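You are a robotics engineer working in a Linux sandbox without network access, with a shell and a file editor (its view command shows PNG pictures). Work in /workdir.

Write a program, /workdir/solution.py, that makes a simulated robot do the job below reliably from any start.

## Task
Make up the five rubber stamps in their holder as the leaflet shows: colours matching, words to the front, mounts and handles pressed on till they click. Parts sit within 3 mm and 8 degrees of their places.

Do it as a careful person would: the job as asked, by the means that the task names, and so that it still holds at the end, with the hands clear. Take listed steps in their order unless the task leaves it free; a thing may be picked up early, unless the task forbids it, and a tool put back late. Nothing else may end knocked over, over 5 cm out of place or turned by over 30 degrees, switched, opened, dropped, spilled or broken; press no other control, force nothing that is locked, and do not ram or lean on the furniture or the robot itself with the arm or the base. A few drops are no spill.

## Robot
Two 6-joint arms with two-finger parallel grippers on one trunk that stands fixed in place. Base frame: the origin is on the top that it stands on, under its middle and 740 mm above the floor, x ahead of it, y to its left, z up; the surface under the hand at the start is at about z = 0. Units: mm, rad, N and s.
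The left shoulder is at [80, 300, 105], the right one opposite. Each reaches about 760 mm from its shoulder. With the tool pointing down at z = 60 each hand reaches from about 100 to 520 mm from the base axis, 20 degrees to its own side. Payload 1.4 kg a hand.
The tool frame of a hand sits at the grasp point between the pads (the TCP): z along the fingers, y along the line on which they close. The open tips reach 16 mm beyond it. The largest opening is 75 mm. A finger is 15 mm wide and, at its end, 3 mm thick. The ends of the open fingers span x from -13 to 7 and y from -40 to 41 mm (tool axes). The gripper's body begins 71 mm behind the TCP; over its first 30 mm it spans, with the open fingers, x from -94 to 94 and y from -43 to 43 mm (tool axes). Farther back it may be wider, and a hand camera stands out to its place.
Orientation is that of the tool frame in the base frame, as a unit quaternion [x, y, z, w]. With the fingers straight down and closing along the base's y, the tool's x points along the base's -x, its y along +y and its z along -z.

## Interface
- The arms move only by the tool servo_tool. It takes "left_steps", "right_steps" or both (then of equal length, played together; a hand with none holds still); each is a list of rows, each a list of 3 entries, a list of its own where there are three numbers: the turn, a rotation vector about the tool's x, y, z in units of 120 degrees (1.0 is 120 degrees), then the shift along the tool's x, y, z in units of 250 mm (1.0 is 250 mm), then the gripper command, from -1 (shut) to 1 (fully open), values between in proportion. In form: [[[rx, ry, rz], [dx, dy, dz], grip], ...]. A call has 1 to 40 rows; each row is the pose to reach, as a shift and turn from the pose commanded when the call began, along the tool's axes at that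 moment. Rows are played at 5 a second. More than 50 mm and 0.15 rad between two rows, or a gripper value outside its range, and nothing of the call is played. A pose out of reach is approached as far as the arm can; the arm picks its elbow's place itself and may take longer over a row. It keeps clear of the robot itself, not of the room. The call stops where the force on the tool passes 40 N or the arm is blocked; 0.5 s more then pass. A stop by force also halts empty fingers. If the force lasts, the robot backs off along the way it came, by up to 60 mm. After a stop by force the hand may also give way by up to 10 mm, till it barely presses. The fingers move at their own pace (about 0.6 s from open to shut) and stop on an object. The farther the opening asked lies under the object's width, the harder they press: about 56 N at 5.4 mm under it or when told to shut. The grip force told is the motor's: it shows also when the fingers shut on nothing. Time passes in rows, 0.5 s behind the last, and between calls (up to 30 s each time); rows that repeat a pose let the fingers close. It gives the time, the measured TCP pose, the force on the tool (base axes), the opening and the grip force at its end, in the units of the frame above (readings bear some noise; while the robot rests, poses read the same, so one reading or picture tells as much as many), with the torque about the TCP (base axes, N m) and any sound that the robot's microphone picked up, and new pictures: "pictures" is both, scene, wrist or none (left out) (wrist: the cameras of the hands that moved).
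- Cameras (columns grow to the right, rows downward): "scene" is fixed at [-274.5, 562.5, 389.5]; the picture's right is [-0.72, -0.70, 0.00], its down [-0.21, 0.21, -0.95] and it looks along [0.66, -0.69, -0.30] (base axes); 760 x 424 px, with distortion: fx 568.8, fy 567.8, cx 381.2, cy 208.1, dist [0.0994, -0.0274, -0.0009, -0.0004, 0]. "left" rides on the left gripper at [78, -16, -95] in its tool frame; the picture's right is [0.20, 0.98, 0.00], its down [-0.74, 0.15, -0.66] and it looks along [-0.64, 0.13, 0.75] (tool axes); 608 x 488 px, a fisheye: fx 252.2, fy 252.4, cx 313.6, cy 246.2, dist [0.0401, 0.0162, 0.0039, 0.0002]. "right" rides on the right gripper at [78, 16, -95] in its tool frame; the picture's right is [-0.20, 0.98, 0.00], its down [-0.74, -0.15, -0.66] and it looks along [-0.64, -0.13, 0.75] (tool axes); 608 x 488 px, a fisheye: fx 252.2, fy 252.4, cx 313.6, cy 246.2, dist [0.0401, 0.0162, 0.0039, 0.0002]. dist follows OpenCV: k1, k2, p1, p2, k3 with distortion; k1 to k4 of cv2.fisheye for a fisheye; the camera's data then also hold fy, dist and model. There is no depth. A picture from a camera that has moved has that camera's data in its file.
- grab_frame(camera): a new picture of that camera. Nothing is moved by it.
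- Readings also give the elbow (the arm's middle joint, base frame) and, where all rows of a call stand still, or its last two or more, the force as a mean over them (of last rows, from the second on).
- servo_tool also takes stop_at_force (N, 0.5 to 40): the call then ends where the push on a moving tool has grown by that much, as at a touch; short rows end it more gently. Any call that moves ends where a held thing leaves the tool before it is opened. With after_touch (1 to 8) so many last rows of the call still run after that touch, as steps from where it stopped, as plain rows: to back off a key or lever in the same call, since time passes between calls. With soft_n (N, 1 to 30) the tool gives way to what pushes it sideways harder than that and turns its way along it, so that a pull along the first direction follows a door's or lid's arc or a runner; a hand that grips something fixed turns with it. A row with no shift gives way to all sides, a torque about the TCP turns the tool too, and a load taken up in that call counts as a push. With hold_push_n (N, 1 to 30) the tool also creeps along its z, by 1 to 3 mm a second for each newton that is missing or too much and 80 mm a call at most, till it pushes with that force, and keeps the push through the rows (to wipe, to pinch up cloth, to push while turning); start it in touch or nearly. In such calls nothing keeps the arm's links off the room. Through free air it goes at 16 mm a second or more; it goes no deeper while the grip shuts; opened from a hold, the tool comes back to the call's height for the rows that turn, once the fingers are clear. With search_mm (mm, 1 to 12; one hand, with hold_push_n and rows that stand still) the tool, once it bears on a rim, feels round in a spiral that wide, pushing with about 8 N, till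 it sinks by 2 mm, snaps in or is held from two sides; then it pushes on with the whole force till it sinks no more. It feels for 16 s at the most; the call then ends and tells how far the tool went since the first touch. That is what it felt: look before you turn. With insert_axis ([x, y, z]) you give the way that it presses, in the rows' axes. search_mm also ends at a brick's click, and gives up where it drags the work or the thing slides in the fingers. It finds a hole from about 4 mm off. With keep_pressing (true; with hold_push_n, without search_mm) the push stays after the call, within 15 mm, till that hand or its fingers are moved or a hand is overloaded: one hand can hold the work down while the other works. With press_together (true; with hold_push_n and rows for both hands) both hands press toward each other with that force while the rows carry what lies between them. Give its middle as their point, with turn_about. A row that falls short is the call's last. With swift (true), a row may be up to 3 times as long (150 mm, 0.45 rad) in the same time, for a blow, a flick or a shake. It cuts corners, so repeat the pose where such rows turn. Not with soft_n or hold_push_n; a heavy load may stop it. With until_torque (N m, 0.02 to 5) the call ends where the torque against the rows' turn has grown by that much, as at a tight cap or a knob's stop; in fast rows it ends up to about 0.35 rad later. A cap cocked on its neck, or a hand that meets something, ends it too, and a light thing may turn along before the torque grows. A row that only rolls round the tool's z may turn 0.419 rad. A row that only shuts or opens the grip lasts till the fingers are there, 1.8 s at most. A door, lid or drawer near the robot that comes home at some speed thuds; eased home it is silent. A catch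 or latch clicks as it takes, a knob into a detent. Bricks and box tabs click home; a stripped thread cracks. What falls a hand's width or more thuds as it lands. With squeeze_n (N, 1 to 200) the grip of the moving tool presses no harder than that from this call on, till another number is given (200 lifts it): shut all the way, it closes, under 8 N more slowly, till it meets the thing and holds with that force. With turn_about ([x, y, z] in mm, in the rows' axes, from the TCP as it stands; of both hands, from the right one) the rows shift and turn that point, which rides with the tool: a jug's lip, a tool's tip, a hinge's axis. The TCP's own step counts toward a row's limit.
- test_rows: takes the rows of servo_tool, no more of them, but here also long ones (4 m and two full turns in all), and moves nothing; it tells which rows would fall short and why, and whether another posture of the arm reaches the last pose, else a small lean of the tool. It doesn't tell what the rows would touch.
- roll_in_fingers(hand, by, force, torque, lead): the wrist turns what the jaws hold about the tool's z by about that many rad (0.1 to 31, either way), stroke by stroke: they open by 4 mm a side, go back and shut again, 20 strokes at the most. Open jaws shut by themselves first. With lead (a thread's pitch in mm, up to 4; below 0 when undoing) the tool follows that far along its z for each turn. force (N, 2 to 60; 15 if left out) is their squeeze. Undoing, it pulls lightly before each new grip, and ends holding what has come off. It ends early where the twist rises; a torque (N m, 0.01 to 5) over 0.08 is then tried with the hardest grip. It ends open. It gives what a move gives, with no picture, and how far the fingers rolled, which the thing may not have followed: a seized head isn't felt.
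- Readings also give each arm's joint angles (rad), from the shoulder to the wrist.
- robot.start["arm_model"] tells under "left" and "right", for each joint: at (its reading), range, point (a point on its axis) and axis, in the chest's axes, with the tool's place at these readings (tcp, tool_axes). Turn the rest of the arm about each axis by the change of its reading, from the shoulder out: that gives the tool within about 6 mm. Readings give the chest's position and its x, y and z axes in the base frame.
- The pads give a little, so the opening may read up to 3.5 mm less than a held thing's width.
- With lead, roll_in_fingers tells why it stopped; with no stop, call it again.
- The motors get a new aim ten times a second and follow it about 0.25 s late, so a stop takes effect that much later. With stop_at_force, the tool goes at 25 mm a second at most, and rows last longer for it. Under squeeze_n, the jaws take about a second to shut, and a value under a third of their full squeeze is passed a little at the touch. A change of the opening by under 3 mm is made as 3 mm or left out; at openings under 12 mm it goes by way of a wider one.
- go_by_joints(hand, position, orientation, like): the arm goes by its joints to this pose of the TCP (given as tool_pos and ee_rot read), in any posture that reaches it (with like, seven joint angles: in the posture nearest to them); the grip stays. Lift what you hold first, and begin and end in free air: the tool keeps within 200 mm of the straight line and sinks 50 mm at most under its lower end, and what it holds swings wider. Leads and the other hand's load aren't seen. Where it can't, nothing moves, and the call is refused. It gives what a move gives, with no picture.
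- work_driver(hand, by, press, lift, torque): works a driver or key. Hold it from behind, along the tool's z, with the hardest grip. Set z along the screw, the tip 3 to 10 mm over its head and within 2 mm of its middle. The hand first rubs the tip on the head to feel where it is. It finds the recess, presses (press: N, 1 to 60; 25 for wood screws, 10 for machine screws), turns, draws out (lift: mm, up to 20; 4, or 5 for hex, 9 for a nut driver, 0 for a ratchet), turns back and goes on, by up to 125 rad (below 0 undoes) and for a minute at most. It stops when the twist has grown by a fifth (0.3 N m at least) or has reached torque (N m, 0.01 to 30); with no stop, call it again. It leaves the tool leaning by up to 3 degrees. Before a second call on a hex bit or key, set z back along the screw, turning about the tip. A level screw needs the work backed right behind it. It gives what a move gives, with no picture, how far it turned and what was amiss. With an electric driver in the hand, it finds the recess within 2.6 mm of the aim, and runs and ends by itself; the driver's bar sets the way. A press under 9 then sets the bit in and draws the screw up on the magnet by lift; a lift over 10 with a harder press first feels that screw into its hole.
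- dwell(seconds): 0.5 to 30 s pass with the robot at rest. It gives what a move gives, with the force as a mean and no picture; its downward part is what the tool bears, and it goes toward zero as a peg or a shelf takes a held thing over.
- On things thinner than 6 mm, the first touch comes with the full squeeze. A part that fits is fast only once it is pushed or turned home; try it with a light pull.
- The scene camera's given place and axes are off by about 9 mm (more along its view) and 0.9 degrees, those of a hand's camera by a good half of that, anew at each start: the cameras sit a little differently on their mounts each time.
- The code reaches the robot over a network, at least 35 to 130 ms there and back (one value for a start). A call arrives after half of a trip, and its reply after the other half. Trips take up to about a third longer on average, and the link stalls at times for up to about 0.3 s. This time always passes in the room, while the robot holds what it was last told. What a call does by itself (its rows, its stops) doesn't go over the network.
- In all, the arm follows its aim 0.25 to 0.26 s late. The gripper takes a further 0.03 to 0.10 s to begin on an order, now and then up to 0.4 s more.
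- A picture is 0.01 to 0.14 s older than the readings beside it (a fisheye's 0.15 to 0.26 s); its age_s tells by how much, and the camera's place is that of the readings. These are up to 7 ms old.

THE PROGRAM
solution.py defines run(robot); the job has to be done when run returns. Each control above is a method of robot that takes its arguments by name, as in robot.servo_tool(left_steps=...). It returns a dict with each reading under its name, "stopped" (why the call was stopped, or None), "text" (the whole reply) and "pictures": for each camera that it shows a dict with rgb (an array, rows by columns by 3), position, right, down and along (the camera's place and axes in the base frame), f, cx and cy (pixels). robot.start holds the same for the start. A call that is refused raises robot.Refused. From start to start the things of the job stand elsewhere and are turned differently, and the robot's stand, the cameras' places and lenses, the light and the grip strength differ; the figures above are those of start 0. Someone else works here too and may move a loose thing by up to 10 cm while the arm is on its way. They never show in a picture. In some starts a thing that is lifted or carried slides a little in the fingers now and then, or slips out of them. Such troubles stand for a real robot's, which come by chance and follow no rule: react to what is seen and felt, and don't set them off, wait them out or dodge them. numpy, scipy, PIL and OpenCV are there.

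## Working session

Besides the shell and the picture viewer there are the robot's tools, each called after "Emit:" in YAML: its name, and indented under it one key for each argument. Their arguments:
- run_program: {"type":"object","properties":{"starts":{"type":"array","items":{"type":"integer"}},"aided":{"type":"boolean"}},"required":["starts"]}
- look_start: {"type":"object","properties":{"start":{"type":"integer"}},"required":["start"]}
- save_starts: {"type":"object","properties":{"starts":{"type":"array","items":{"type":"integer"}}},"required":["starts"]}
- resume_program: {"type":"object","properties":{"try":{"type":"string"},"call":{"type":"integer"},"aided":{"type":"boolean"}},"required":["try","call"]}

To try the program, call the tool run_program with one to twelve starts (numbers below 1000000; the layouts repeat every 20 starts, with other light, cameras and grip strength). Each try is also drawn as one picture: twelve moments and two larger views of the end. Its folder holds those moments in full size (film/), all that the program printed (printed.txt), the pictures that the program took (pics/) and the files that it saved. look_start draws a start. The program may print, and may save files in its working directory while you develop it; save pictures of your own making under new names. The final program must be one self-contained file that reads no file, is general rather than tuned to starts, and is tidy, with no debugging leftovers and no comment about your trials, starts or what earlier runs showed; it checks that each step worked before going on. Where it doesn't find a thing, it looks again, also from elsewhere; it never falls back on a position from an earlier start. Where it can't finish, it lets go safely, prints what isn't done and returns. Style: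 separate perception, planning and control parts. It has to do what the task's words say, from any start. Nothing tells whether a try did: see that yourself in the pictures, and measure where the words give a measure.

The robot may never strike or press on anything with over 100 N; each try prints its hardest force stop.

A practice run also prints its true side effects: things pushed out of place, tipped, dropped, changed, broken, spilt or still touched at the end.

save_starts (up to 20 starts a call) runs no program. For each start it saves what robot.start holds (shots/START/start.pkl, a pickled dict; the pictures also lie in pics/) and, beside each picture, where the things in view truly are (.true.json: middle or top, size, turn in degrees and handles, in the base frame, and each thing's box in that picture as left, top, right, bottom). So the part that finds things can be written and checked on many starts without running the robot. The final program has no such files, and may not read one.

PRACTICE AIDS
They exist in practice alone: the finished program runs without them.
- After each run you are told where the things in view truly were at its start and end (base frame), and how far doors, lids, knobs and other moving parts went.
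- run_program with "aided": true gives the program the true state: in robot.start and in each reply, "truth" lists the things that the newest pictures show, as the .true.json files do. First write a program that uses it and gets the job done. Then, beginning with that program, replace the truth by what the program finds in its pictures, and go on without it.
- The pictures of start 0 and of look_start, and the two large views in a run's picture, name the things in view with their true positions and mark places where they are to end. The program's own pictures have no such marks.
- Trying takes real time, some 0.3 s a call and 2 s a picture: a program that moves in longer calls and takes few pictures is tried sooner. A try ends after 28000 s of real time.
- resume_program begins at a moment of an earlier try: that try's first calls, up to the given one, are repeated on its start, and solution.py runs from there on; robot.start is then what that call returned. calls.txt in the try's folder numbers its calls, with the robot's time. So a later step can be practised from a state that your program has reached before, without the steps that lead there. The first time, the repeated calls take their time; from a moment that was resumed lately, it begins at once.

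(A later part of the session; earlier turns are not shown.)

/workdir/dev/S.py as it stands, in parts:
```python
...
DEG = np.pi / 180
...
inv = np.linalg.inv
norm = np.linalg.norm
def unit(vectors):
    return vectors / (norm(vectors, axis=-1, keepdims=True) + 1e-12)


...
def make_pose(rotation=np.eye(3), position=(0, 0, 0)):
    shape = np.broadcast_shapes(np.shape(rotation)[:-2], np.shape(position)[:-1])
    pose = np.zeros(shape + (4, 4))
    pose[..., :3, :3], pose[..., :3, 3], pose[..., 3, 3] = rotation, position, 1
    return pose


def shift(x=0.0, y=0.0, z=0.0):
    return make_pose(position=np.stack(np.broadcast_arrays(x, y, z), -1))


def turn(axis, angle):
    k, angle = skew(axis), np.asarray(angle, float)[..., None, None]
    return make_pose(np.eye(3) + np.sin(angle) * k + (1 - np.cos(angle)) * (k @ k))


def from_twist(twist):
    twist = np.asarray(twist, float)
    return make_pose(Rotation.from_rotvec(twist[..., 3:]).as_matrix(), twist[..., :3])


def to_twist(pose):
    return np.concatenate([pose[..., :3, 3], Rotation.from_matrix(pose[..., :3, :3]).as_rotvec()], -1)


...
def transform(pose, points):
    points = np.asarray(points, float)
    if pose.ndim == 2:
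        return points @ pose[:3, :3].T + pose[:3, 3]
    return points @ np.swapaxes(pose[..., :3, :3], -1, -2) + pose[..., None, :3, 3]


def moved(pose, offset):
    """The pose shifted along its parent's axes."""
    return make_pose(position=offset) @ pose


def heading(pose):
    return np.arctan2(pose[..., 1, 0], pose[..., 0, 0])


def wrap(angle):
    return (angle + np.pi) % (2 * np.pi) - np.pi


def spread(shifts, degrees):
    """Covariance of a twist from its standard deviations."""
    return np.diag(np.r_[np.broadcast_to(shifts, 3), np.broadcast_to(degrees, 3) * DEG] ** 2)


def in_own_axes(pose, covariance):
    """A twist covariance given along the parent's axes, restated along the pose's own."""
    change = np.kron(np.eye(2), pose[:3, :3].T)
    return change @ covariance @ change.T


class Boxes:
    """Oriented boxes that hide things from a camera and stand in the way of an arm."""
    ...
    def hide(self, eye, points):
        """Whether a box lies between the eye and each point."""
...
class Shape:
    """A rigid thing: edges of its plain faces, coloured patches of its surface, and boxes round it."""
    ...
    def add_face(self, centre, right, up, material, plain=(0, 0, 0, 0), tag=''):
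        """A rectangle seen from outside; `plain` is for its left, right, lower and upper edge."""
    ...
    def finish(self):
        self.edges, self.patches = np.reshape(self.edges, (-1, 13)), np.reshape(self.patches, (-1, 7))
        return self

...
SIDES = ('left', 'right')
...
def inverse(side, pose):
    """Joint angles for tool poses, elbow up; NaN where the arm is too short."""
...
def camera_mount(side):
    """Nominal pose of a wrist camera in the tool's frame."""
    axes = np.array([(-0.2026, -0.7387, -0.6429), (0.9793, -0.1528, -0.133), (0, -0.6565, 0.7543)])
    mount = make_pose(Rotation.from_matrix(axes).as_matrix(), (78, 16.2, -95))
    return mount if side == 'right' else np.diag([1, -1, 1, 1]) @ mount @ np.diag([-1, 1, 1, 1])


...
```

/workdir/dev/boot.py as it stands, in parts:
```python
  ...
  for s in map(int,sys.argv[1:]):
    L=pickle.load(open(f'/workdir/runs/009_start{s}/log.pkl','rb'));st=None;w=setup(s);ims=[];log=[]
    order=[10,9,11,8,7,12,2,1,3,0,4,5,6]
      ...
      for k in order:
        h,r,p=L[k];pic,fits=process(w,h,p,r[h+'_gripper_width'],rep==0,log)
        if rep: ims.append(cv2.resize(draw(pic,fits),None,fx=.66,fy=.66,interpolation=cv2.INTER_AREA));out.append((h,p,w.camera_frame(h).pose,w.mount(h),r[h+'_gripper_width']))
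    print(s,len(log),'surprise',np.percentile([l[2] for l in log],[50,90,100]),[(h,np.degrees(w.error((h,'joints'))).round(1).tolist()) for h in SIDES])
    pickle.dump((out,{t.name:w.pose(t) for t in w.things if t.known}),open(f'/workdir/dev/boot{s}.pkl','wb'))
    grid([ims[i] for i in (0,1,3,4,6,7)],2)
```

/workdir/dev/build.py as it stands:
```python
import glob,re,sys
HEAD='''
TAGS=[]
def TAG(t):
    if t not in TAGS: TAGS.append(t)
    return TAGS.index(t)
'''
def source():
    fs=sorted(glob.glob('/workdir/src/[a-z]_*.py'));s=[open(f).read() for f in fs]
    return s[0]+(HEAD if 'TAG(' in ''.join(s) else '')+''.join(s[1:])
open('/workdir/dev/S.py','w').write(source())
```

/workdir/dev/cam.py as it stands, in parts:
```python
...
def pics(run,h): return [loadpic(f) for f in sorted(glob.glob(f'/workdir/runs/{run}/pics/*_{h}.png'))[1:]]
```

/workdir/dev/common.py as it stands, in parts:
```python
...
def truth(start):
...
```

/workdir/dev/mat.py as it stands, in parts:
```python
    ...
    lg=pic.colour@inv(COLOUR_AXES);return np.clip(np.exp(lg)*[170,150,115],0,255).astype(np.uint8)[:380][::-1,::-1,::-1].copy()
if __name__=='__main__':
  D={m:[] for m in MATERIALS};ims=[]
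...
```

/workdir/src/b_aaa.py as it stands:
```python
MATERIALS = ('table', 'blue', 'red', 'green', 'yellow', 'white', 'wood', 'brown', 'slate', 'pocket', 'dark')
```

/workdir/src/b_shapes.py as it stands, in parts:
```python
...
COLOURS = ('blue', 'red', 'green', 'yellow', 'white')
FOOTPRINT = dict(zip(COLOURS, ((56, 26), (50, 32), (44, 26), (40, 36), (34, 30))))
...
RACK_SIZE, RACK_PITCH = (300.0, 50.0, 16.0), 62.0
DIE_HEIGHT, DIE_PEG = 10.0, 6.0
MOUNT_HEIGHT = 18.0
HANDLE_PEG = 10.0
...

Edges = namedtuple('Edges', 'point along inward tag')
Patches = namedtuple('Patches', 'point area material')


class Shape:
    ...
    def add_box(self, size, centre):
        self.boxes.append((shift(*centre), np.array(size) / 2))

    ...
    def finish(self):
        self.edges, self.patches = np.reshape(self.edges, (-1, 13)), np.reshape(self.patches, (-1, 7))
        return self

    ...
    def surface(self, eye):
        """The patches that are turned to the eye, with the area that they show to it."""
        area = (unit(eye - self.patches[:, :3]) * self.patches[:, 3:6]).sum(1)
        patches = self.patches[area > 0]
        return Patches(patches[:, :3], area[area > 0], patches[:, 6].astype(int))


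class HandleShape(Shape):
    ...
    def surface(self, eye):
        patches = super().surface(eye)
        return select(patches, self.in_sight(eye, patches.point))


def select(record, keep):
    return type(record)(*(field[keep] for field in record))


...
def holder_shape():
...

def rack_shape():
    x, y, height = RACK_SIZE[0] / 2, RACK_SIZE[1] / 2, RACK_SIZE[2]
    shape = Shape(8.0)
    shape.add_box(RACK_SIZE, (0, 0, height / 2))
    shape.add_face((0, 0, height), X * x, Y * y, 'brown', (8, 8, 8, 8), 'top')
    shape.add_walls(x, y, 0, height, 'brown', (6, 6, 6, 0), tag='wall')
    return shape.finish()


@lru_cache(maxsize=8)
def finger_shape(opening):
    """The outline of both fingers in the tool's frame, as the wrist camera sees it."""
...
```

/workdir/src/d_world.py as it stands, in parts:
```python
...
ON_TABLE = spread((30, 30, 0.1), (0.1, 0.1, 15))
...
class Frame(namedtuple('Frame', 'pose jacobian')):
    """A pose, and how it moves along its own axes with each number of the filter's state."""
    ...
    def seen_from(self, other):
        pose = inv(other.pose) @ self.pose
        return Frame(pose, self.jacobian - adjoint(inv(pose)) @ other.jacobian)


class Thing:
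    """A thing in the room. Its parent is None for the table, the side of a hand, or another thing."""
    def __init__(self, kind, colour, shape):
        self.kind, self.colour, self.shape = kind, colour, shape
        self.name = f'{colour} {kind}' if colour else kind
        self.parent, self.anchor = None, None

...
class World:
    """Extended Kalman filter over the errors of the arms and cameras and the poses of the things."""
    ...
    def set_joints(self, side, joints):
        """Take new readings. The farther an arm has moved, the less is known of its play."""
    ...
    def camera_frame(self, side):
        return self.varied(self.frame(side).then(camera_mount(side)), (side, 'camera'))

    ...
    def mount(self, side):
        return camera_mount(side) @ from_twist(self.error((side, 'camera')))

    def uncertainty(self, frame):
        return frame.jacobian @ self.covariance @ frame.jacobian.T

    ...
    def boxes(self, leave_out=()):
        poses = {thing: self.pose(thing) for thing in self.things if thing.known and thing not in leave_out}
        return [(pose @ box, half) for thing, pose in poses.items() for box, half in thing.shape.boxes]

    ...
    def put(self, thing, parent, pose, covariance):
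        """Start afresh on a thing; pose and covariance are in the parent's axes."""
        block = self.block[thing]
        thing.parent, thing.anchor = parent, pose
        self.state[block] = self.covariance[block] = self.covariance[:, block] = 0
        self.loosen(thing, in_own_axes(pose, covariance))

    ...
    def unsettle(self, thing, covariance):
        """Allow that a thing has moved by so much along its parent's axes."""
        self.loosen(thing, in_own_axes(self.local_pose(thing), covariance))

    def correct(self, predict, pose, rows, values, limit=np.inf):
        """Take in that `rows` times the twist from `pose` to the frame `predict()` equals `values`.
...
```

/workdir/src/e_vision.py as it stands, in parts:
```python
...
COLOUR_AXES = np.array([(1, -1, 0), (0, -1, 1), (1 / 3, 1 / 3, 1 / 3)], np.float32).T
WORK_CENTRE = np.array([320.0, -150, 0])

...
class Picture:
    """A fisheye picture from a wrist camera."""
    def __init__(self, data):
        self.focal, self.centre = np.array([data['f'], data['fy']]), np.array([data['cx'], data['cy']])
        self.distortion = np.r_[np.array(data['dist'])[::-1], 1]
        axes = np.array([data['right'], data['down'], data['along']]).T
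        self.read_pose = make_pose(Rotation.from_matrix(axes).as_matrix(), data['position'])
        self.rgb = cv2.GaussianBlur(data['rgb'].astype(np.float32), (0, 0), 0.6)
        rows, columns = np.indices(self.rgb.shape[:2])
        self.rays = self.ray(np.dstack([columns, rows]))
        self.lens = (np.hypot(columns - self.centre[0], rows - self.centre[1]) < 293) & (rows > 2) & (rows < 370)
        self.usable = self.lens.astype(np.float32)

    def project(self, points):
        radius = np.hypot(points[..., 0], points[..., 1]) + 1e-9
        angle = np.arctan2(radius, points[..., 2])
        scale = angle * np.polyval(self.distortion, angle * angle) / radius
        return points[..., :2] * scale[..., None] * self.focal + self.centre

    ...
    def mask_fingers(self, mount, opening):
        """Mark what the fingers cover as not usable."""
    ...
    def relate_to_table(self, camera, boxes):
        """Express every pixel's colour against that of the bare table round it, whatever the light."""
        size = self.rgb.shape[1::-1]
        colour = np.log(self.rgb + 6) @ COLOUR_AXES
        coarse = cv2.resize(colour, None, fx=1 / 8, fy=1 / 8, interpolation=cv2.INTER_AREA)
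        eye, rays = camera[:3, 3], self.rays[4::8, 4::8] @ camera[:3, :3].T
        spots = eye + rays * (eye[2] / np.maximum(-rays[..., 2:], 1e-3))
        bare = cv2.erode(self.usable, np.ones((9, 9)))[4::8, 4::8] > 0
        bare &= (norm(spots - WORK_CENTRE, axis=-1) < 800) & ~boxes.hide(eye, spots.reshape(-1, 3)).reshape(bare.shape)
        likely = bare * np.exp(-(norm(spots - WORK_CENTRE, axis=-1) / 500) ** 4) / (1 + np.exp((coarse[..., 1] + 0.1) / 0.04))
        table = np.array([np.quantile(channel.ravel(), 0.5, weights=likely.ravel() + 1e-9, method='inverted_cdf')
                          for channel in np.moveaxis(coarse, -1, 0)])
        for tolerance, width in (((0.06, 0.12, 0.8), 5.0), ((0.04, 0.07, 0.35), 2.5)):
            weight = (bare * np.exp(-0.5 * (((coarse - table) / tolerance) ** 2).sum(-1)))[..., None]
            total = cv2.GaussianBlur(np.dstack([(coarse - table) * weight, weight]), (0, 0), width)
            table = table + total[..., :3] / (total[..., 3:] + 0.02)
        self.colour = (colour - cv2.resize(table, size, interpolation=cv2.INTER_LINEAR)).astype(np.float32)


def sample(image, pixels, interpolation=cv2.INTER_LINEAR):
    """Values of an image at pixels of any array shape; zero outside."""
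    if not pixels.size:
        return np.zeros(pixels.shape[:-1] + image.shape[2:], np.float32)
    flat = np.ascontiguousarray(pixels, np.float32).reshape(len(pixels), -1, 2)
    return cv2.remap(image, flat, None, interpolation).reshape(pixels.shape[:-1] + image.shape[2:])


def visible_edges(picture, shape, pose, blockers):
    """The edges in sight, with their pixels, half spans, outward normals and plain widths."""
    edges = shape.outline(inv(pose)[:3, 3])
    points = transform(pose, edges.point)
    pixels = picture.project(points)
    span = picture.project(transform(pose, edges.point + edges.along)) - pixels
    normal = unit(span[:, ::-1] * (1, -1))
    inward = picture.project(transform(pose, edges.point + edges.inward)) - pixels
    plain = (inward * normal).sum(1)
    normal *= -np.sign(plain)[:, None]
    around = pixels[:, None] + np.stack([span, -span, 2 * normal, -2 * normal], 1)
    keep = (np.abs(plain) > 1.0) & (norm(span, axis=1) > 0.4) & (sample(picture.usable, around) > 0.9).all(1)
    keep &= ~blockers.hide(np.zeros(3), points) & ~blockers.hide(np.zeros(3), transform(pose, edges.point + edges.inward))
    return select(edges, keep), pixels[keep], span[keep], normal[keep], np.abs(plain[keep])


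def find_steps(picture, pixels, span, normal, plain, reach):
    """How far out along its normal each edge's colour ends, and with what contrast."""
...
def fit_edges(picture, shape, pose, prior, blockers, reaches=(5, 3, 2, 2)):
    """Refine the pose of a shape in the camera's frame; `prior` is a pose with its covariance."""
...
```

View /workdir/pics/m.png

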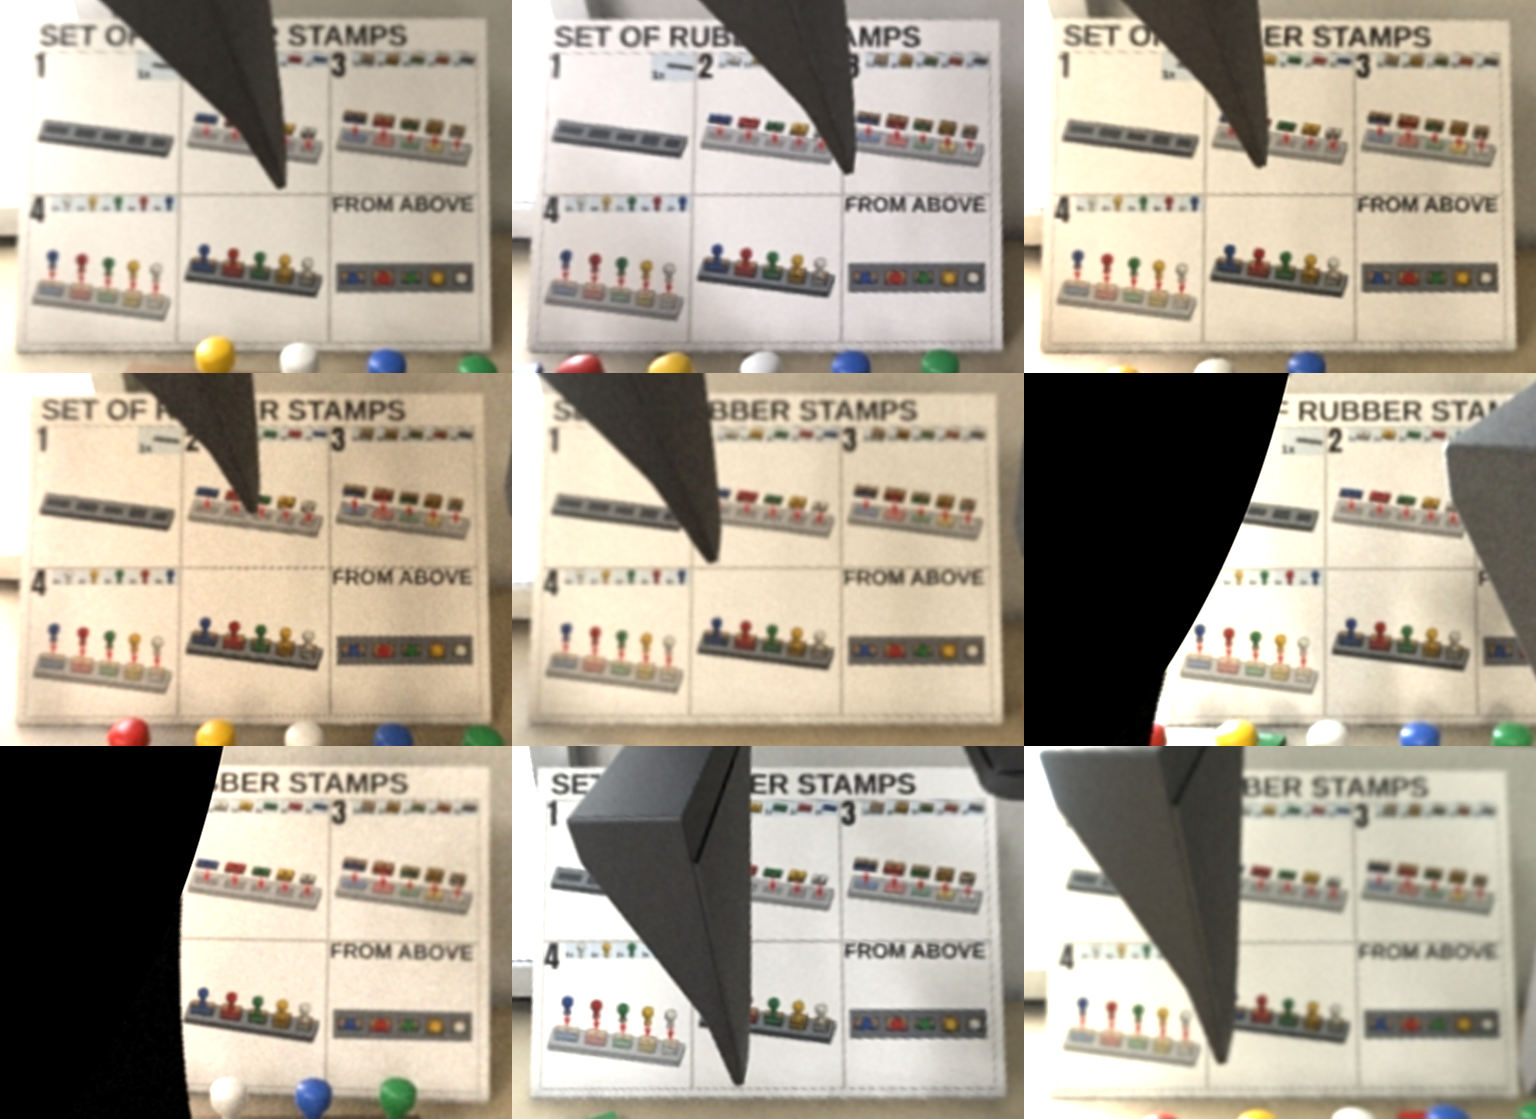

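```bash
cd /workdir; cat > dev/lf2.py <<'E'
from boot import *
from scipy.optimize import least_squares
def leaf(L):
    s=Shape(15.);s.add_face(Y*L/2,X*210,Y*L/2,'white',(5,5,4,5),'sheet');return s.finish()
INIT={20:(615,-196,-91.9),25:(621,-138,-90.5),27:(637,-231,-90.7),29:(566,-213,-89),37:(636,-232,-90),33:(472,75,-45),35:(496,97,-44.6)}
acc=[]
for s,(x,y,yaw) in INIT.items():
    out,poses=pickle.load(open(f'/workdir/dev/boot{s}.pkl','rb'));pics=[]
    for k in (0,1,2,3,5):
        h,p,C,mo,wd=out[k];pic=Picture(p);pic.mask_fingers(mo,wd);pics.append((pic,C))
    v=np.array([x,y,yaw,59,310.]);W=lambda v:shift(v[0],v[1],0)@turn(Z,v[2]*DEG)@shift(0,-96.5,0)@turn(X,v[3]*DEG)
    for reach in(8,6,4,3,2):
        ms=[]
        for pic,C in pics:
            e,px,sp,n,pl=visible_edges(pic,leaf(v[4]),inv(C)@W(v),Boxes([]))
            if len(px)<6:continue
            off,c=find_steps(pic,px,sp,n,pl,reach);ms.append((pic,C,e.point/[1,v[4],1],px+n*off[:,None],n,c>.03))
        f=lambda v:np.concatenate([((pic.project(transform(inv(C)@W(v),P*[1,v[4],1]))-q)*n).sum(1)[g] for pic,C,P,q,n,g in ms])
        r=least_squares(f,v,loss='cauchy',f_scale=reach/4);v=r.x
    print(s,v,np.median(abs(r.fun)),'h',v[4]*np.sin(v[3]*DEG),'d',v[4]*np.cos(v[3]*DEG))
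    for pic,C in pics[:3]:
        x,y=np.meshgrid(np.arange(-220,220,.5),np.arange(330,-10,-.5));uv=pic.project(transform(inv(C)@W(v),np.dstack([x,y,0*x])));im=sample(pic.rgb,uv,cv2.INTER_CUBIC);u=sample(pic.usable,uv)>.9
        if u.mean()>.3: acc.append(np.where(u[...,None],im*230/np.percentile(im[u],80,axis=0),np.nan))
im=np.nan_to_num(np.nanmedian(acc,0)).clip(0,255).astype(np.uint8)[...,::-1].copy()
for x in range(-200,201,50): cv2.line(im,((x+220)*2,0),((x+220)*2,8),(0,0,255));cv2.putText(im,str(x),((x+220)*2-12,20),0,.4,(0,0,255))
for y in range(0,301,50): cv2.line(im,(0,(330-y)*2),(8,(330-y)*2),(0,0,255));cv2.putText(im,str(y),(8,(330-y)*2+4),0,.4,(0,0,255))
cv2.imwrite('/workdir/pics/m.png',im)
E
python dev/lf2.py 2>&1 | grep -v -i warn
```

```text
  im=np.nan_to_num(np.nanmedian(acc,0)).clip(0,255).astype(np.uint8)[...,::-1].copy()
20 [ 615.86 -195.54  -91.6    62.44  300.59] 0.30203901611051664 h 266.4852792148646 d 139.0580767178944
25 [ 622.81 -137.84  -90.     62.28  300.54] 0.3861640424122668 h 266.0372138037151 d 139.81753573791724
27 [ 638.6  -230.16  -90.48   62.66  299.29] 0.4012880787924832 h 265.86657019822616 d 137.43546177379656
29 [ 566.31 -212.01  -88.87   61.69  300.77] 0.35178571693230376 h 264.7987452784738 d 142.62607600406062
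37 [ 636.89 -230.6   -90.25   62.04  299.86] 0.3379523726395605 h 264.8645587264508 d 140.57997723733044
33 [471.81  74.47 -44.92  61.68 300.01] 0.26245960037313565 h 264.10006725451467 d 142.32849736392143
35 [497.72  95.34 -44.26  60.97 300.57] 0.25344932118131347 h 262.79885595181685 d 145.88146710377788
```

View /workdir/pics/m.png

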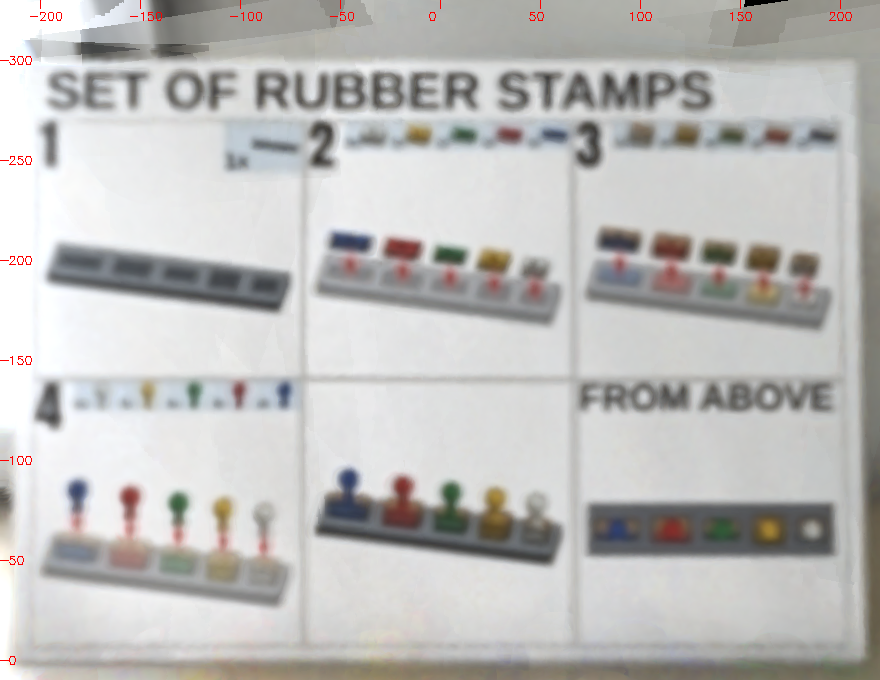

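```bash
cd /workdir; rm src/b_aaa.py; python - <<'E'
s=open('src/b_shapes.py').read()
s=s.replace('''
Edges = namedtuple('Edges', 'point along inward tag')
Patches = namedtuple('Patches', 'point area material')
''','''LEAFLET_SIZE, LEAFLET_DEPTH = (420.0, 300.0), 193.0
LEAFLET_SHEET = turn(X, 62 * DEG)
# The dark bars of its print: both ends and the half thickness.
LEAFLET_BARS = ((-190, 199, -78, 185, 9), (-58, 197, 56, 181, 14), (76, 195, 192, 180, 16), (-196, 53, -78, 40, 10),
                (-58, 72, 56, 60, 12), (76, 65, 195, 65, 12), (-192, 285, 132, 285, 6), (74, 131, 194, 131, 6))

# Colours against the table's, as logarithms: a line in the plane of red / green and blue / green
# that runs from glaring to matt, the width of that line, and the range of brightness.
Material = namedtuple('Material', 'start end width brightness')
PALETTE = {
    'table': Material((0.0, 0.0), (0.01, -0.01), 0.028, (-0.6, 0.2)),
    'blue': Material((-0.16, 0.40), (-0.62, 0.86), 0.08, (-1.2, 0.3)),
    'red': Material((0.28, 0.08), (1.35, 0.0), 0.10, (-1.5, 0.3)),
    'green': Material((-0.22, -0.08), (-1.05, -0.40), 0.08, (-1.2, 0.3)),
    'yellow': Material((0.06, -0.36), (0.16, -1.50), 0.055, (-1.0, 0.4)),
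    'white': Material((-0.04, 0.07), (-0.085, 0.16), 0.028, (-0.2, 0.8)),
    'wood': Material((0.085, -0.11), (0.17, -0.27), 0.032, (-0.7, 0.15)),
    'brown': Material((0.07, -0.03), (0.21, -0.24), 0.042, (-1.4, -0.3)),
    'slate': Material((-0.10, 0.19), (-0.135, 0.26), 0.028, (-0.4, 0.5)),
    'pocket': Material((-0.10, 0.19), (-0.135, 0.26), 0.028, (-0.9, -0.15)),
    'dark': Material((-0.06, 0.12), (0.10, 0.0), 0.07, (-2.5, -0.7)),
}
MATERIALS = tuple(PALETTE)

Edges = namedtuple('Edges', 'point along inward tag')
Patches = namedtuple('Patches', 'point area material')
''')
s=s.replace('''        self.edges, self.patches = np.reshape(self.edges, (-1, 13)), np.reshape(self.patches, (-1, 7))
''','''        self.edges, patches = np.reshape(self.edges, (-1, 13)), np.reshape(self.patches, (-1, 7))
        self.patches = Patches(patches[:, :3], patches[:, 3:6], patches[:, 6].astype(int))
''')
s=s.replace('''        """The patches that are turned to the eye, with the area that they show to it."""
        area = (unit(eye - self.patches[:, :3]) * self.patches[:, 3:6]).sum(1)
        patches = self.patches[area > 0]
        return Patches(patches[:, :3], area[area > 0], patches[:, 6].astype(int))
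''','''        """The patches that are turned to the eye."""
        return select(self.patches, ((eye - self.patches.point) * self.patches.area).sum(1) > 0)
''')
s=s.replace('''@lru_cache(maxsize=8)''','''def leaflet_shape():
    """The stand, from the middle of the lower edge of its sheet; the room ends behind it."""
    width, length = LEAFLET_SIZE
    up = LEAFLET_SHEET[:3, 1] * length
    shape = Shape(15.0)
    shape.add_face(up / 2, X * width / 2, up / 2, None, (5, 5, 4, 5), 'sheet')
    shape.boxes.append((LEAFLET_SHEET @ shift(0, length / 2, -10), np.array([width / 2, length / 2, 10])))
    shape.add_box((width, LEAFLET_DEPTH, 4), (0, LEAFLET_DEPTH / 2, 2))
    shape.add_box((width, LEAFLET_DEPTH - up[1], up[2]), (0, (LEAFLET_DEPTH + up[1]) / 2, up[2] / 2))
    shape.add_box((3000, 100, 1500), (0, LEAFLET_DEPTH + 50, 0))
    return shape.finish()


@lru_cache(maxsize=8)''')
s=s.replace('''def rack_shape():''','''def rack_shape():''')
s+='''def centre_of(shape):
    return shape.patches.point.mean(0)


def resting_poses(kind, colour):
    """How a thing can lie on a level surface with its middle over the origin; the usual way first."""
    if kind == 'handle':
        return [shift(0, 0, 11.4) @ turn(Y, 80.6 * DEG) @ shift(z=-29)]
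    if kind not in ('die', 'mount'):
        return [np.eye(4)]
    x, y = np.array(FOOTPRINT[colour]) / 2
    z = (DIE_HEIGHT if kind == 'die' else MOUNT_HEIGHT) / 2
    ways = [(X, 0, z), (X, 90, y), (X, -90, y), (Y, 90, x), (Y, -90, x)]
    if kind == 'mount':
        ways.append((X, 180, z))
    else:
        slope = np.arctan2(DIE_PEG, y - 3.5)
        ways += [(X, 180 + sign * slope / DEG, y * np.sin(slope) + z * np.cos(slope)) for sign in (-1, 1)]
    return [shift(z=height) @ turn(axis, angle * DEG) @ shift(z=-z) for axis, angle, height in ways]


'''
open('src/b_shapes.py','w').write(s)
s=open('src/e_vision.py').read()
s=s.replace('''        self.colour = (colour - cv2.resize(table, size, interpolation=cv2.INTER_LINEAR)).astype(np.float32)
''','''        self.colour = (colour - cv2.resize(table, size, interpolation=cv2.INTER_LINEAR)).astype(np.float32)
        self.unclaimed = self.usable.copy()

    def claim(self, shape, pose):
        """Keep the pixels that a known thing accounts for out of the search for others."""
        pixels = self.project(transform(pose, shape.patches.point))
        inside = np.zeros(self.lens.shape, np.uint8)
        for part in np.array_split(pixels[np.argsort(shape.patches.point[:, 0])], 1 + int(np.ptp(shape.patches.point[:, 0]) / 90)):
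            cv2.fillConvexPoly(inside, cv2.convexHull(np.round(part).astype(np.int32)), 1)
        rows, columns = np.nonzero(cv2.dilate(inside, np.ones((9, 9), np.uint8)))
        own = evidence(self.colour[rows, columns][:, None], np.unique(shape.patches.material)).max(1) > -0.6
        self.unclaimed[rows[own], columns[own]] = 0

    @lru_cache(maxsize=4)
    def softened(self, width):
        return np.log(cv2.GaussianBlur(self.rgb, (0, 0), width) + 10)
''')
s=s.replace('''def visible_edges(''','''@lru_cache(maxsize=1)
def evidence_table():
    grid = COLOUR_LOW + COLOUR_STEP * np.moveaxis(np.indices(COLOUR_CELLS, np.float32), 0, -1)
    likeness = []
    for start, end, width, (darkest, brightest) in PALETTE.values():
        offset, line = grid[..., :2] - start, np.subtract(end, start)
        share = np.clip(offset @ line / (line @ line), 0, 1)
        misfit = (norm(offset - share[..., None] * line, axis=-1) / width) ** 2
        misfit += ((grid[..., 2] - np.clip(grid[..., 2], darkest, brightest)) / 0.2) ** 2
        likeness.append((1 + misfit / 4) ** -3)
    likeness = np.stack(likeness, -1)
    return (2 * likeness / np.maximum(likeness.max(-1, keepdims=True), 0.1) - 1).astype(np.float32)


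def evidence(colours, materials):
    """From 1, where no material suits a colour better than this one, down to -1."""
    cells = np.clip((colours - COLOUR_LOW) / COLOUR_STEP + 0.5, 0, COLOUR_CELLS - 1).astype(int)
    return evidence_table()[cells[..., 0], cells[..., 1], cells[..., 2], materials]


def colour_score(picture, patches, poses, mask):
    """For each pose in the camera's frame, how well the picture has the patches' colours: -1 to 1."""
    points = transform(poses, patches.point)
    area = np.maximum(-(points * (patches.area @ np.swapaxes(poses[:, :3, :3], 1, 2))).sum(-1), 0)
    pixels = picture.project(points)
    agreement = evidence(sample(picture.colour, pixels), patches.material) * sample(mask, pixels)
    return (area * agreement).sum(1) / (area.sum(1) + 1e-9)


def visible_edges(''',1)
s=s.replace('''WORK_CENTRE =''','''COLOUR_LOW, COLOUR_STEP = np.array([-1.1, -1.4, -1.6]), np.array([0.016, 0.02, 0.15])
COLOUR_CELLS = np.array([145, 120, 18])
WORK_CENTRE =''',1)
s+='''def search_pose(picture, shape, pose, covariance, blockers, mask, samples=250):
    """The likeliest pose within a spread, by colours and edges, through ever narrower sampling."""
    random = np.random.default_rng(0)
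    centre, stiffness = pose, inv(covariance + spread(0.01, 0.01))
    for width in (3.0, 2.0, 2.0, 1.2):
        twists = random.multivariate_normal(np.zeros(6), covariance, samples, method='eigh')
        twists[0] = 0
        poses = pose @ from_twist(twists)
        away = to_twist(inv(centre) @ poses)
        score = -0.002 * ((away @ stiffness) * away).sum(1)
        patches = shape.surface(inv(pose)[:3, 3])
        patches = select(patches, ~blockers.hide(np.zeros(3), transform(pose, patches.point)))
        if len(patches.point):
            score += colour_score(picture, select(patches, slice(None, None, 1 + len(patches.point) // 150)), poses, mask)
        edges, _, _, normal, _ = visible_edges(picture, shape, pose, blockers)
        if len(normal):
            pixels = picture.project(transform(poses, edges.point))
            outer, inner = (sample(picture.softened(width), pixels + normal * width * sign) for sign in (1.2, -1.2))
            contrast = norm(outer - inner, axis=-1)
            score += (contrast / (contrast + 0.15) * sample(picture.usable, pixels)).mean(1)
        best = twists[np.argsort(-score)[:max(12, samples // 25)]]
        pose = pose @ from_twist(best[:4].mean(0))
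        covariance = np.cov(best.T) + 0.08 * covariance
    return pose


def word_side(picture, thing, pose):
    """Above zero if the lettering on a die's or mount's top lies at its front, below if at its back."""
    x, y = np.array(FOOTPRINT[thing.colour]) / 2
    grid = np.dstack(np.meshgrid(np.arange(3 - x, x - 3, 0.5), np.linspace(6.5, y - 3, 5), DIE_HEIGHT if thing.kind == 'die' else MOUNT_HEIGHT))
    busy = []
    for sign in (-1, 1):
        pixels = picture.project(transform(pose, grid * (1, sign, 1)))
        shade, clear = sample(picture.colour, pixels)[..., 2], sample(picture.usable, pixels) > 0.9
        clear = clear[:, 4:] & clear[:, :-4] & (np.abs(grid[:, 2:-2, 0]) > 5)
        busy.append(np.quantile(np.abs(shade[:, 4:] - shade[:, :-4])[clear], 0.6) + 0.01 if clear.mean() > 0.2 else None)
    return 0.0 if None in busy else float(np.log(busy[0] / busy[1]))


def leaflet_score(picture, poses, per_bar):
    """How clearly the bars of the print stand out from the paper above and below them."""
    share = np.linspace(0, 1, per_bar + 2)[1:-1] if per_bar < 5 else np.linspace(0, 1, per_bar)
    points = np.array([[(x0 + (x1 - x0) * s, y0 + (y1 - y0) * s + side * (half + 9), 0) for side in (0, -1, 1)]
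                       for x0, y0, x1, y1, half in LEAFLET_BARS for s in share])
    pixels = picture.project(transform(poses @ LEAFLET_SHEET, points.reshape(-1, 3)))
    shade = sample(picture.softened(2.0).mean(-1), pixels).reshape(len(poses), -1, 3)
    clear = sample(picture.usable, pixels).reshape(len(poses), -1, 3).min(-1)
    ridge = np.minimum(shade[..., 1], shade[..., 2]) - shade[..., 0] - 0.5 * np.abs(shade[..., 1] - shade[..., 2])
    return (np.clip(ridge / 0.25, -0.5, 1) * clear).mean(1)


'''
open('src/e_vision.py','w').write(s)
E
cat > src/f_perception.py <<'E'
# ======================================================================================
# Perception: finding and following the things
# ======================================================================================

Sighting = namedtuple('Sighting', 'pose score sure')
NO_BOXES = Boxes([])


def make_things():
    things = [Thing('holder', None, holder_shape()), Thing('rack', None, rack_shape()), Thing('leaflet', None, leaflet_shape())]
    for kind, make_shape in (('die', die_shape), ('mount', mount_shape), ('handle', HandleShape)):
        things += [Thing(kind, colour, make_shape(colour)) for colour in COLOURS]
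    return things


class Perception:
    """Brings the world up to date with the pictures."""

    def __init__(self, world):
        self.world = world
        self.holder, self.rack, self.leaflet = world.things[:3]
        self.parts = world.things[3:]
        self.finger_fits = dict.fromkeys(SIDES, 0)

    def take(self, side, data, opening):
        """Make a picture ready; the first ones of a camera also show how it sits on its hand."""
        picture = Picture(data)
        picture.side, picture.joints = side, inverse(side, picture.read_pose @ inv(camera_mount(side)))
        self.world.set_joints(side, picture.joints)
        if self.finger_fits[side] < 6 and opening > 60:
            self.finger_fits[side] += self.fit_fingers(picture, finger_shape(opening))
        picture.mask_fingers(self.world.mount(side), opening)
        picture.relate_to_table(self.camera(picture), Boxes(self.world.boxes()))
        return picture

    def camera(self, picture):
        self.world.set_joints(picture.side, picture.joints)
        return self.world.camera_frame(picture.side).pose

    def predictor(self, picture, of):
        self.world.set_joints(picture.side, picture.joints)
        return lambda: self.world.frame(of).seen_from(self.world.camera_frame(picture.side))

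    def blockers(self, picture, thing):
        to_camera = inv(self.camera(picture))
        return Boxes([(to_camera @ pose, half) for pose, half in self.world.boxes([thing])])

    def fit_fingers(self, picture, shape):
        predict = self.predictor(picture, picture.side)
        frame = predict()
        pose, covariance = frame.pose, self.world.uncertainty(frame)
        if not self.finger_fits[picture.side]:
            pose = search_pose(picture, shape, pose, 1.5 * covariance, NO_BOXES, picture.usable, 2000)
        fit = fit_edges(picture, shape, pose, (frame.pose, covariance), NO_BOXES)
        return bool(fit and fit.matched > 0.75 * fit.seen and self.world.correct(predict, fit.pose, fit.rows, fit.values, 30))

    # ---- things whose place is known ----

    def follow(self, picture, thing):
        """Refine a known thing. True if it is there, False if it is not, None if it can't be told."""
        predict = self.predictor(picture, thing)
        frame, blockers = predict(), self.blockers(picture, thing)
        covariance = self.world.uncertainty(frame)
        if len(visible_edges(picture, thing.shape, frame.pose, blockers)[1]) < max(14, len(thing.shape.edges) // 12):
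            return None
        blur = np.sqrt(np.trace(covariance[:3, :3]) + 400 * np.trace(covariance[3:, 3:])) * picture.focal[0] / norm(frame.pose[:3, 3])
        starts = [frame.pose]
        if blur > 2.5:
            starts.append(search_pose(picture, thing.shape, frame.pose, 1.5 * covariance, blockers, picture.usable))
        fits = [fit_edges(picture, thing.shape, start, (frame.pose, covariance), blockers, (3, 2, 2)) for start in starts]
        fit = max(filter(None, fits), key=lambda fit: fit.matched, default=None)
        picture.fits[thing] = fit
        if not fit or fit.matched < 0.6 * fit.seen:
            return False
        return self.world.correct(predict, fit.pose, fit.rows, fit.values, 30)

    def follow_all(self, picture, first=()):
        """Follow everything near the camera; the big things come first, as they fix the arm best."""
        eye = self.camera(picture)[:3, 3]
        near = [thing for thing in self.world.things if thing.known and thing not in first
                and norm(self.world.pose(thing)[:3, 3] - eye) < (350 if thing in self.parts else 650)]
        return {thing: self.follow(picture, thing) for thing in [*first, *near]}

    # ---- things that have to be found ----

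    def claim_known(self, picture, except_for=()):
        to_camera = inv(self.camera(picture))
        picture.unclaimed = picture.usable.copy()
        for thing in self.world.things:
            if thing.known and thing is not self.leaflet and thing not in except_for:
                picture.claim(thing.shape, to_camera @ self.world.pose(thing))

    def likely_spots(self, picture, thing, around, radius):
        """Spots on the table where the picture has a blot of the thing's colours and size."""
        camera, small = self.camera(picture), thing in self.parts
        step, window = (4, 5) if small else (12, 3)
        offsets = np.arange(-radius - 40, radius + 40, step)
        spots = np.dstack(np.meshgrid(around[0] + offsets, around[1] + offsets, 12.0))
        pixels = picture.project(transform(inv(camera), spots))
        colours, unclaimed = sample(picture.colour, pixels), sample(picture.unclaimed, pixels)
        own = [m for m in np.unique(thing.shape.patches.material) if (thing.shape.patches.material == m).mean() > 0.1]
        if thing.kind in ('die', 'handle'):
            own = [MATERIALS.index(thing.colour)]
        blot = np.maximum(evidence(colours[..., None, :], own).max(-1), 0) * unclaimed
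        strength = cv2.blur(blot, (window, window))
        if small:
            strength -= cv2.blur(blot, (25, 25))
        bare = cv2.blur(np.maximum(evidence(colours, 0), 0) * unclaimed, (21, 21))
        keep = (strength > 0.25) & (bare > 0.1) & (norm(spots[..., :2] - around[:2], axis=-1) < radius)
        keep &= norm(spots - camera[:3, 3], axis=-1) < 700
        if small:
            keep &= strength >= cv2.dilate(strength, np.ones((7, 7))) - 0.25
            keep[1::2] = keep[:, 1::2] = False
        spots, strength = spots[keep], strength[keep]
        if self.leaflet.known:
            strength = strength * ~Boxes([(self.world.pose(self.leaflet) @ box, half) for box, half in self.leaflet.shape.boxes]).hide(camera[:3, 3], spots)
        order = np.argsort(-strength)[:120 if small else 400]
        return spots[order[strength[order] > 0]] * (1, 1, 0)

    def sight(self, picture, thing, around=WORK_CENTRE, radius=650, resting=None):
        """The best match for a thing lying within a radius of a spot, or None."""
        spots = self.likely_spots(picture, thing, around, radius)
        if not len(spots):
            return None
        resting = resting_poses(thing.kind, thing.colour)[:1] if resting is None else resting
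        headings = turn(Z, np.arange(0, 360, 20 if thing in self.parts else 6) * DEG)
        poses = (make_pose(position=spots)[:, None, None] @ headings[:, None] @ np.array(resting)).reshape(-1, 4, 4)
        patches = select(thing.shape.patches, slice(None, None, 1 + len(thing.shape.patches.point) // 80))
        to_camera = inv(self.camera(picture))
        scores = np.concatenate([colour_score(picture, patches, to_camera @ some, picture.unclaimed)
                                 for some in np.array_split(poses, 1 + len(poses) // 2000)])
        sightings, centres = [], transform(poses, centre_of(thing.shape)[None])[:, 0]
        floor = max(0.05, scores.max() - 0.3)
        for _ in range(4):
            best = scores.argmax()
            if scores[best] < floor:
                break
            sightings.append(self.examine(picture, thing, poses[best]))
            alike = (poses[:, :3, :3] * poses[best, :3, :3]).sum((1, 2)) > 1 + 2 * np.cos(50 * DEG)
            if thing.kind in ('die', 'rack'):
                alike |= (poses[:, :3, :3] * (poses[best] @ turn(Z, np.pi))[:3, :3]).sum((1, 2)) > 1 + 2 * np.cos(50 * DEG)
            scores[alike & (norm(centres - centres[best], axis=1) < (25 if thing in self.parts else 50))] = -1
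        return max(sightings, key=lambda sighting: sighting.score, default=None)

    def examine(self, picture, thing, pose, freedom=None):
        """Fit a thing near a guessed pose, leaving the world as it is."""
        camera, blockers = self.camera(picture), self.blockers(picture, thing)
        freedom = spread((6, 6, 0.3), (0.2, 0.2, 10 if thing in self.parts else 3)) if freedom is None else freedom
        guess = Frame(pose, np.zeros((6, len(self.world.state)))).seen_from(self.world.camera_frame(picture.side))
        covariance = self.world.uncertainty(guess) + in_own_axes(pose, freedom)
        found = search_pose(picture, thing.shape, guess.pose, covariance, blockers, picture.unclaimed, 200 if thing in self.parts else 500)
        fit = fit_edges(picture, thing.shape, found, (guess.pose, 4 * covariance), blockers, (3, 3, 2, 2))
        if fit:
            found = fit.pose
        colours = colour_score(picture, thing.shape.surface(inv(found)[:3, 3]), found[None], picture.unclaimed)[0]
        edges = fit.matched / (fit.seen + 8) if fit else 0
        sure = colours > 0.3 and edges > 0.55
        if thing.kind == 'die' and fit:
            front = word_side(picture, thing, found)
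            found = found @ turn(Z, np.pi * (front < 0))
            sure &= abs(front) > 0.4
        return Sighting(camera @ found, colours + edges, sure)

    def adopt(self, picture, thing, sighting, resting=None):
        """Enter a sighted thing into the world, flat on the table."""
        resting = resting_poses(thing.kind, thing.colour)[:1] if resting is None else resting
        self.world.put(thing, None, settled(thing, sighting.pose, resting), ON_TABLE)
        self.world.unsettle(thing, spread((0, 0, 0.4), (0.5, 0.5, 0)) * (thing.kind == 'handle'))
        predict = self.predictor(picture, thing)
        frame, seen = predict(), inv(self.camera(picture)) @ sighting.pose
        fit = fit_edges(picture, thing.shape, seen, (frame.pose, self.world.uncertainty(frame)), self.blockers(picture, thing), (3, 2, 2))
        picture.fits[thing] = fit
        if not (sighting.sure and fit and self.world.correct(predict, fit.pose, fit.rows, fit.values, 30)):
            self.world.put(thing, None, thing.anchor, ON_TABLE / 25)
        thing.sure = sighting.sure

    def find_leaflet(self, pictures):
        """Search the table for the leaflet's print, which faces the robot."""
        bearing, distance, across = np.meshgrid(np.arange(-60, 81, 4) * DEG, np.arange(200, 800, 11.0), np.arange(-600, 501, 30.0))
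        poses = (turn(Z, bearing) @ shift(distance, across) @ turn(Z, -np.pi / 2)).reshape(-1, 4, 4)
        poses = poses[norm(poses[:, :3, 3] - WORK_CENTRE, axis=1) < 480]
        views = [(picture, inv(self.camera(picture))) for picture in pictures]
        scores = sum(leaflet_score(picture, to_camera @ poses, 2) for picture, to_camera in views)
        poses, random = poses[np.argsort(-scores)[:30]], np.random.default_rng(0)
        for size in (1.0, 0.5, 0.2):
            poses = (poses[:, None] @ from_twist(random.normal(size=(30, 6)) * (15, 5, 0, 0, 0, 2 * DEG) * size)).reshape(-1, 4, 4)
            scores = sum(leaflet_score(picture, to_camera @ poses, 7) for picture, to_camera in views)
            poses = poses[np.argsort(-scores)[:15]]
        self.leaflet_score = scores.max() / len(views)
        if scores.max() > 0.15 * len(views):
            self.world.put(self.leaflet, None, poses[0], spread((5, 4, 0.3), (0.7, 0.1, 1)))

    def find_handles_in_rack(self, pictures):
        """Tell which handle stands in which hole of the rack."""
        holes = shift(RACK_PITCH * np.arange(-2, 3), 0, RACK_SIZE[2] - HANDLE_PEG)
        free = [thing for thing in self.parts if thing.kind == 'handle' and not thing.known]
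        views = [(picture, inv(self.camera(picture)) @ self.world.pose(self.rack) @ holes) for picture in pictures]
        for thing in free:
            scores = np.max([colour_score(picture, thing.shape.patches, poses, picture.unclaimed) for picture, poses in views], 0)
            thing.rack_scores = scores
            if scores.max() > 0.45:
                self.world.put(thing, self.rack, holes[scores.argmax()], spread((0.6, 0.6, 0.2), (0.7, 0.7, 0.1)))
                thing.sure = True


def settled(thing, pose, resting):
    """The resting pose on the table that is nearest to a pose."""
    rest = max(resting, key=lambda rest: rest[2, 2] * pose[2, 2] + (thing.kind != 'handle') * rest[2, :2] @ pose[2, :2])
    middle = centre_of(thing.shape)
    if thing.kind == 'handle':
        angle = np.arctan2(pose[1, 2], pose[0, 2])
    else:
        angle = heading(pose @ inv(rest))
    level = turn(Z, angle) @ rest
    return moved(level, (transform(pose, middle) - transform(level, middle)) * (1, 1, 0))


E
sed -i 's/        self.usable = self.lens.astype(np.float32)/&\n        self.fits = {}/' src/e_vision.py; sed -i 's/self.parent, self.anchor = None, None/self.parent, self.anchor, self.sure = None, None, False/' src/d_world.py
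python dev/build.py; cat > dev/tsurvey.py <<'E'
from common import *
def survey(P,shots,verbose=False):
    w=P.world;t0=time.time()
    pics=[P.take(*s) for s in shots];t1=time.time()
    right=[p for p in pics if p.side=='right'];left=[p for p in pics if p.side=='left']
    def best(thing,pp,enough=1.45):
        out=[]
        for p in pp:
            s=P.sight(p,thing)
            if s: out.append((s.score,p,s))
            if s and s.sure and s.score>enough: break
        return max(out,key=lambda o:o[0],default=None)
    for t in (P.holder,P.rack):
        b=best(t,[right[i] for i in (4,3,5,2)])
        if verbose:print(t.name,b and b[2].score,b and b[2].sure)
        if b: P.adopt(b[1],t,b[2])
        for p in right+left[2:4]+left[1:2]+left[4:]: P.follow_all(p)
    t2=time.time()
    P.find_leaflet([right[i] for i in (4,3,6)]);t3=time.time()
    for p in pics:
        p.relate_to_table(P.camera(p),Boxes(w.boxes()));P.follow_all(p)
    P.find_handles_in_rack(right)
    for p in pics: P.claim_known(p)
    found=[(t,p,P.sight(p,t)) for t in P.parts if not t.known for p in pics];t4=time.time()
    found=sorted([f for f in found if f[2]],key=lambda f:-f[2].score)
    for t,p,s in found:
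        c=transform(s.pose,centre_of(t.shape))
        if t.known or s.score<.5 or any(o.known and norm(transform(w.pose(o),centre_of(o.shape))-c)<24 for o in P.parts): continue
        P.adopt(p,t,s);t.score=s.score
    if verbose:print('times',np.diff([t0,t1,t2,t3,t4]))
    return pics,found
def report(P,s,found=()):
    w=P.world;tr=truth(s);out=[]
    A=tr['holder']@inv(w.pose(P.holder)) if P.holder.known else np.eye(4)
    for t in w.things:
        if t.kind=='leaflet': out.append('leaflet %.2f %s %.0f'%(P.leaflet_score,transform(w.pose(t),[0,96.5,0])[:2].round(),heading(w.pose(t))/DEG) if t.known else 'NO LEAFLET %.2f'%P.leaflet_score);continue
        if not t.known: out.append(t.name+' MISSING');continue
        M=A@w.pose(t) if t is not P.holder else w.pose(t)
        if t.name in tr: d=norm(M[:2,3]-tr[t.name][:2,3]);a=wrap(heading(M)-heading(tr[t.name]))/DEG
        elif t.kind=='handle' and tr.get('lying',[0])[0]==t.colour: d=norm(transform(M,[0,0,29])[:2]-tr['lying'][1][:2]);a=0
        else: continue
        if t.kind=='handle':a=0
        if t.kind=='rack':a=wrap(2*a*DEG)/2/DEG
        if d>(5 if t is not P.holder else 15) or abs(a)>5 or not t.sure: out.append('%s %s%.2f d%.0f a%.0f'%(t.name,'S' if t.sure else '?',getattr(t,'score',0),d,a))
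    print(s,P.finger_fits,'; '.join(out))
if __name__=='__main__':
  for s in map(int,sys.argv[1:]):
    L=pickle.load(open(f'/workdir/runs/009_start{s}/log.pkl','rb'));P=Perception(World(make_things()))
    st=pickle.load(open(f'/workdir/shots/{s%20}/start.pkl','rb'))
    sh=[(h,p,r[h+'_gripper_width']) for h,r,p in L];sh=sh[:7]+[sh[7]]+sh[7:]
    pics,found=survey(P,sh,len(sys.argv)<3);report(P,s,found)
E
time python dev/tsurvey.py 20
```

```text
holder 1.3517070793152106 True
rack 1.6213737124426018 TrueTraceback (most recent call last):
  File "/workdir/dev/tsurvey.py", line 51, in <module>
    pics,found=survey(P,sh,len(sys.argv)<3);report(P,s,found)
               ~~~~~~^^^^^^^^^^^^^^^^^^^^^^
  File "/workdir/dev/tsurvey.py", line 19, in survey
    P.find_leaflet([right[i] for i in (4,3,6)]);t3=time.time()
    ~~~~~~~~~~~~~~^^^^^^^^^^^^^^^^^^^^^^^^^^^^^
  File "/workdir/dev/S.py", line 1071, in find_leaflet
    scores = sum(leaflet_score(picture, to_camera @ poses, 2) for picture, to_camera in views)
  File "/workdir/dev/S.py", line 1071, in <genexpr>
    scores = sum(leaflet_score(picture, to_camera @ poses, 2) for picture, to_camera in views)
                 ~~~~~~~~~~~~~^^^^^^^^^^^^^^^^^^^^^^^^^^^^^^^
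  File "/workdir/dev/S.py", line 883, in leaflet_score
    shade = sample(picture.softened(2.0).mean(-1), pixels).reshape(len(poses), -1, 3)
            ~~~~~~^^^^^^^^^^^^^^^^^^^^^^^^^^^^^^^^^^^^^^^^
  File "/workdir/dev/S.py", line 747, in sample
    return cv2.remap(image, flat, None, interpolation).reshape(pixels.shape[:-1] + image.shape[2:])
           ~~~~~~~~~^^^^^^^^^^^^^^^^^^^^^^^^^^^^^^^^^^
cv2.error: OpenCV(4.12.0) /io/opencv/modules/imgproc/src/imgwarp.cpp:1713: error: (-215:Assertion failed) dst.cols < SHRT_MAX && dst.rows < SHRT_MAX && src.cols < SHRT_MAX && src.rows < SHRT_MAX in function 'remap'


real	0m4.108s
user	0m3.845s
sys	0m0.491s
```

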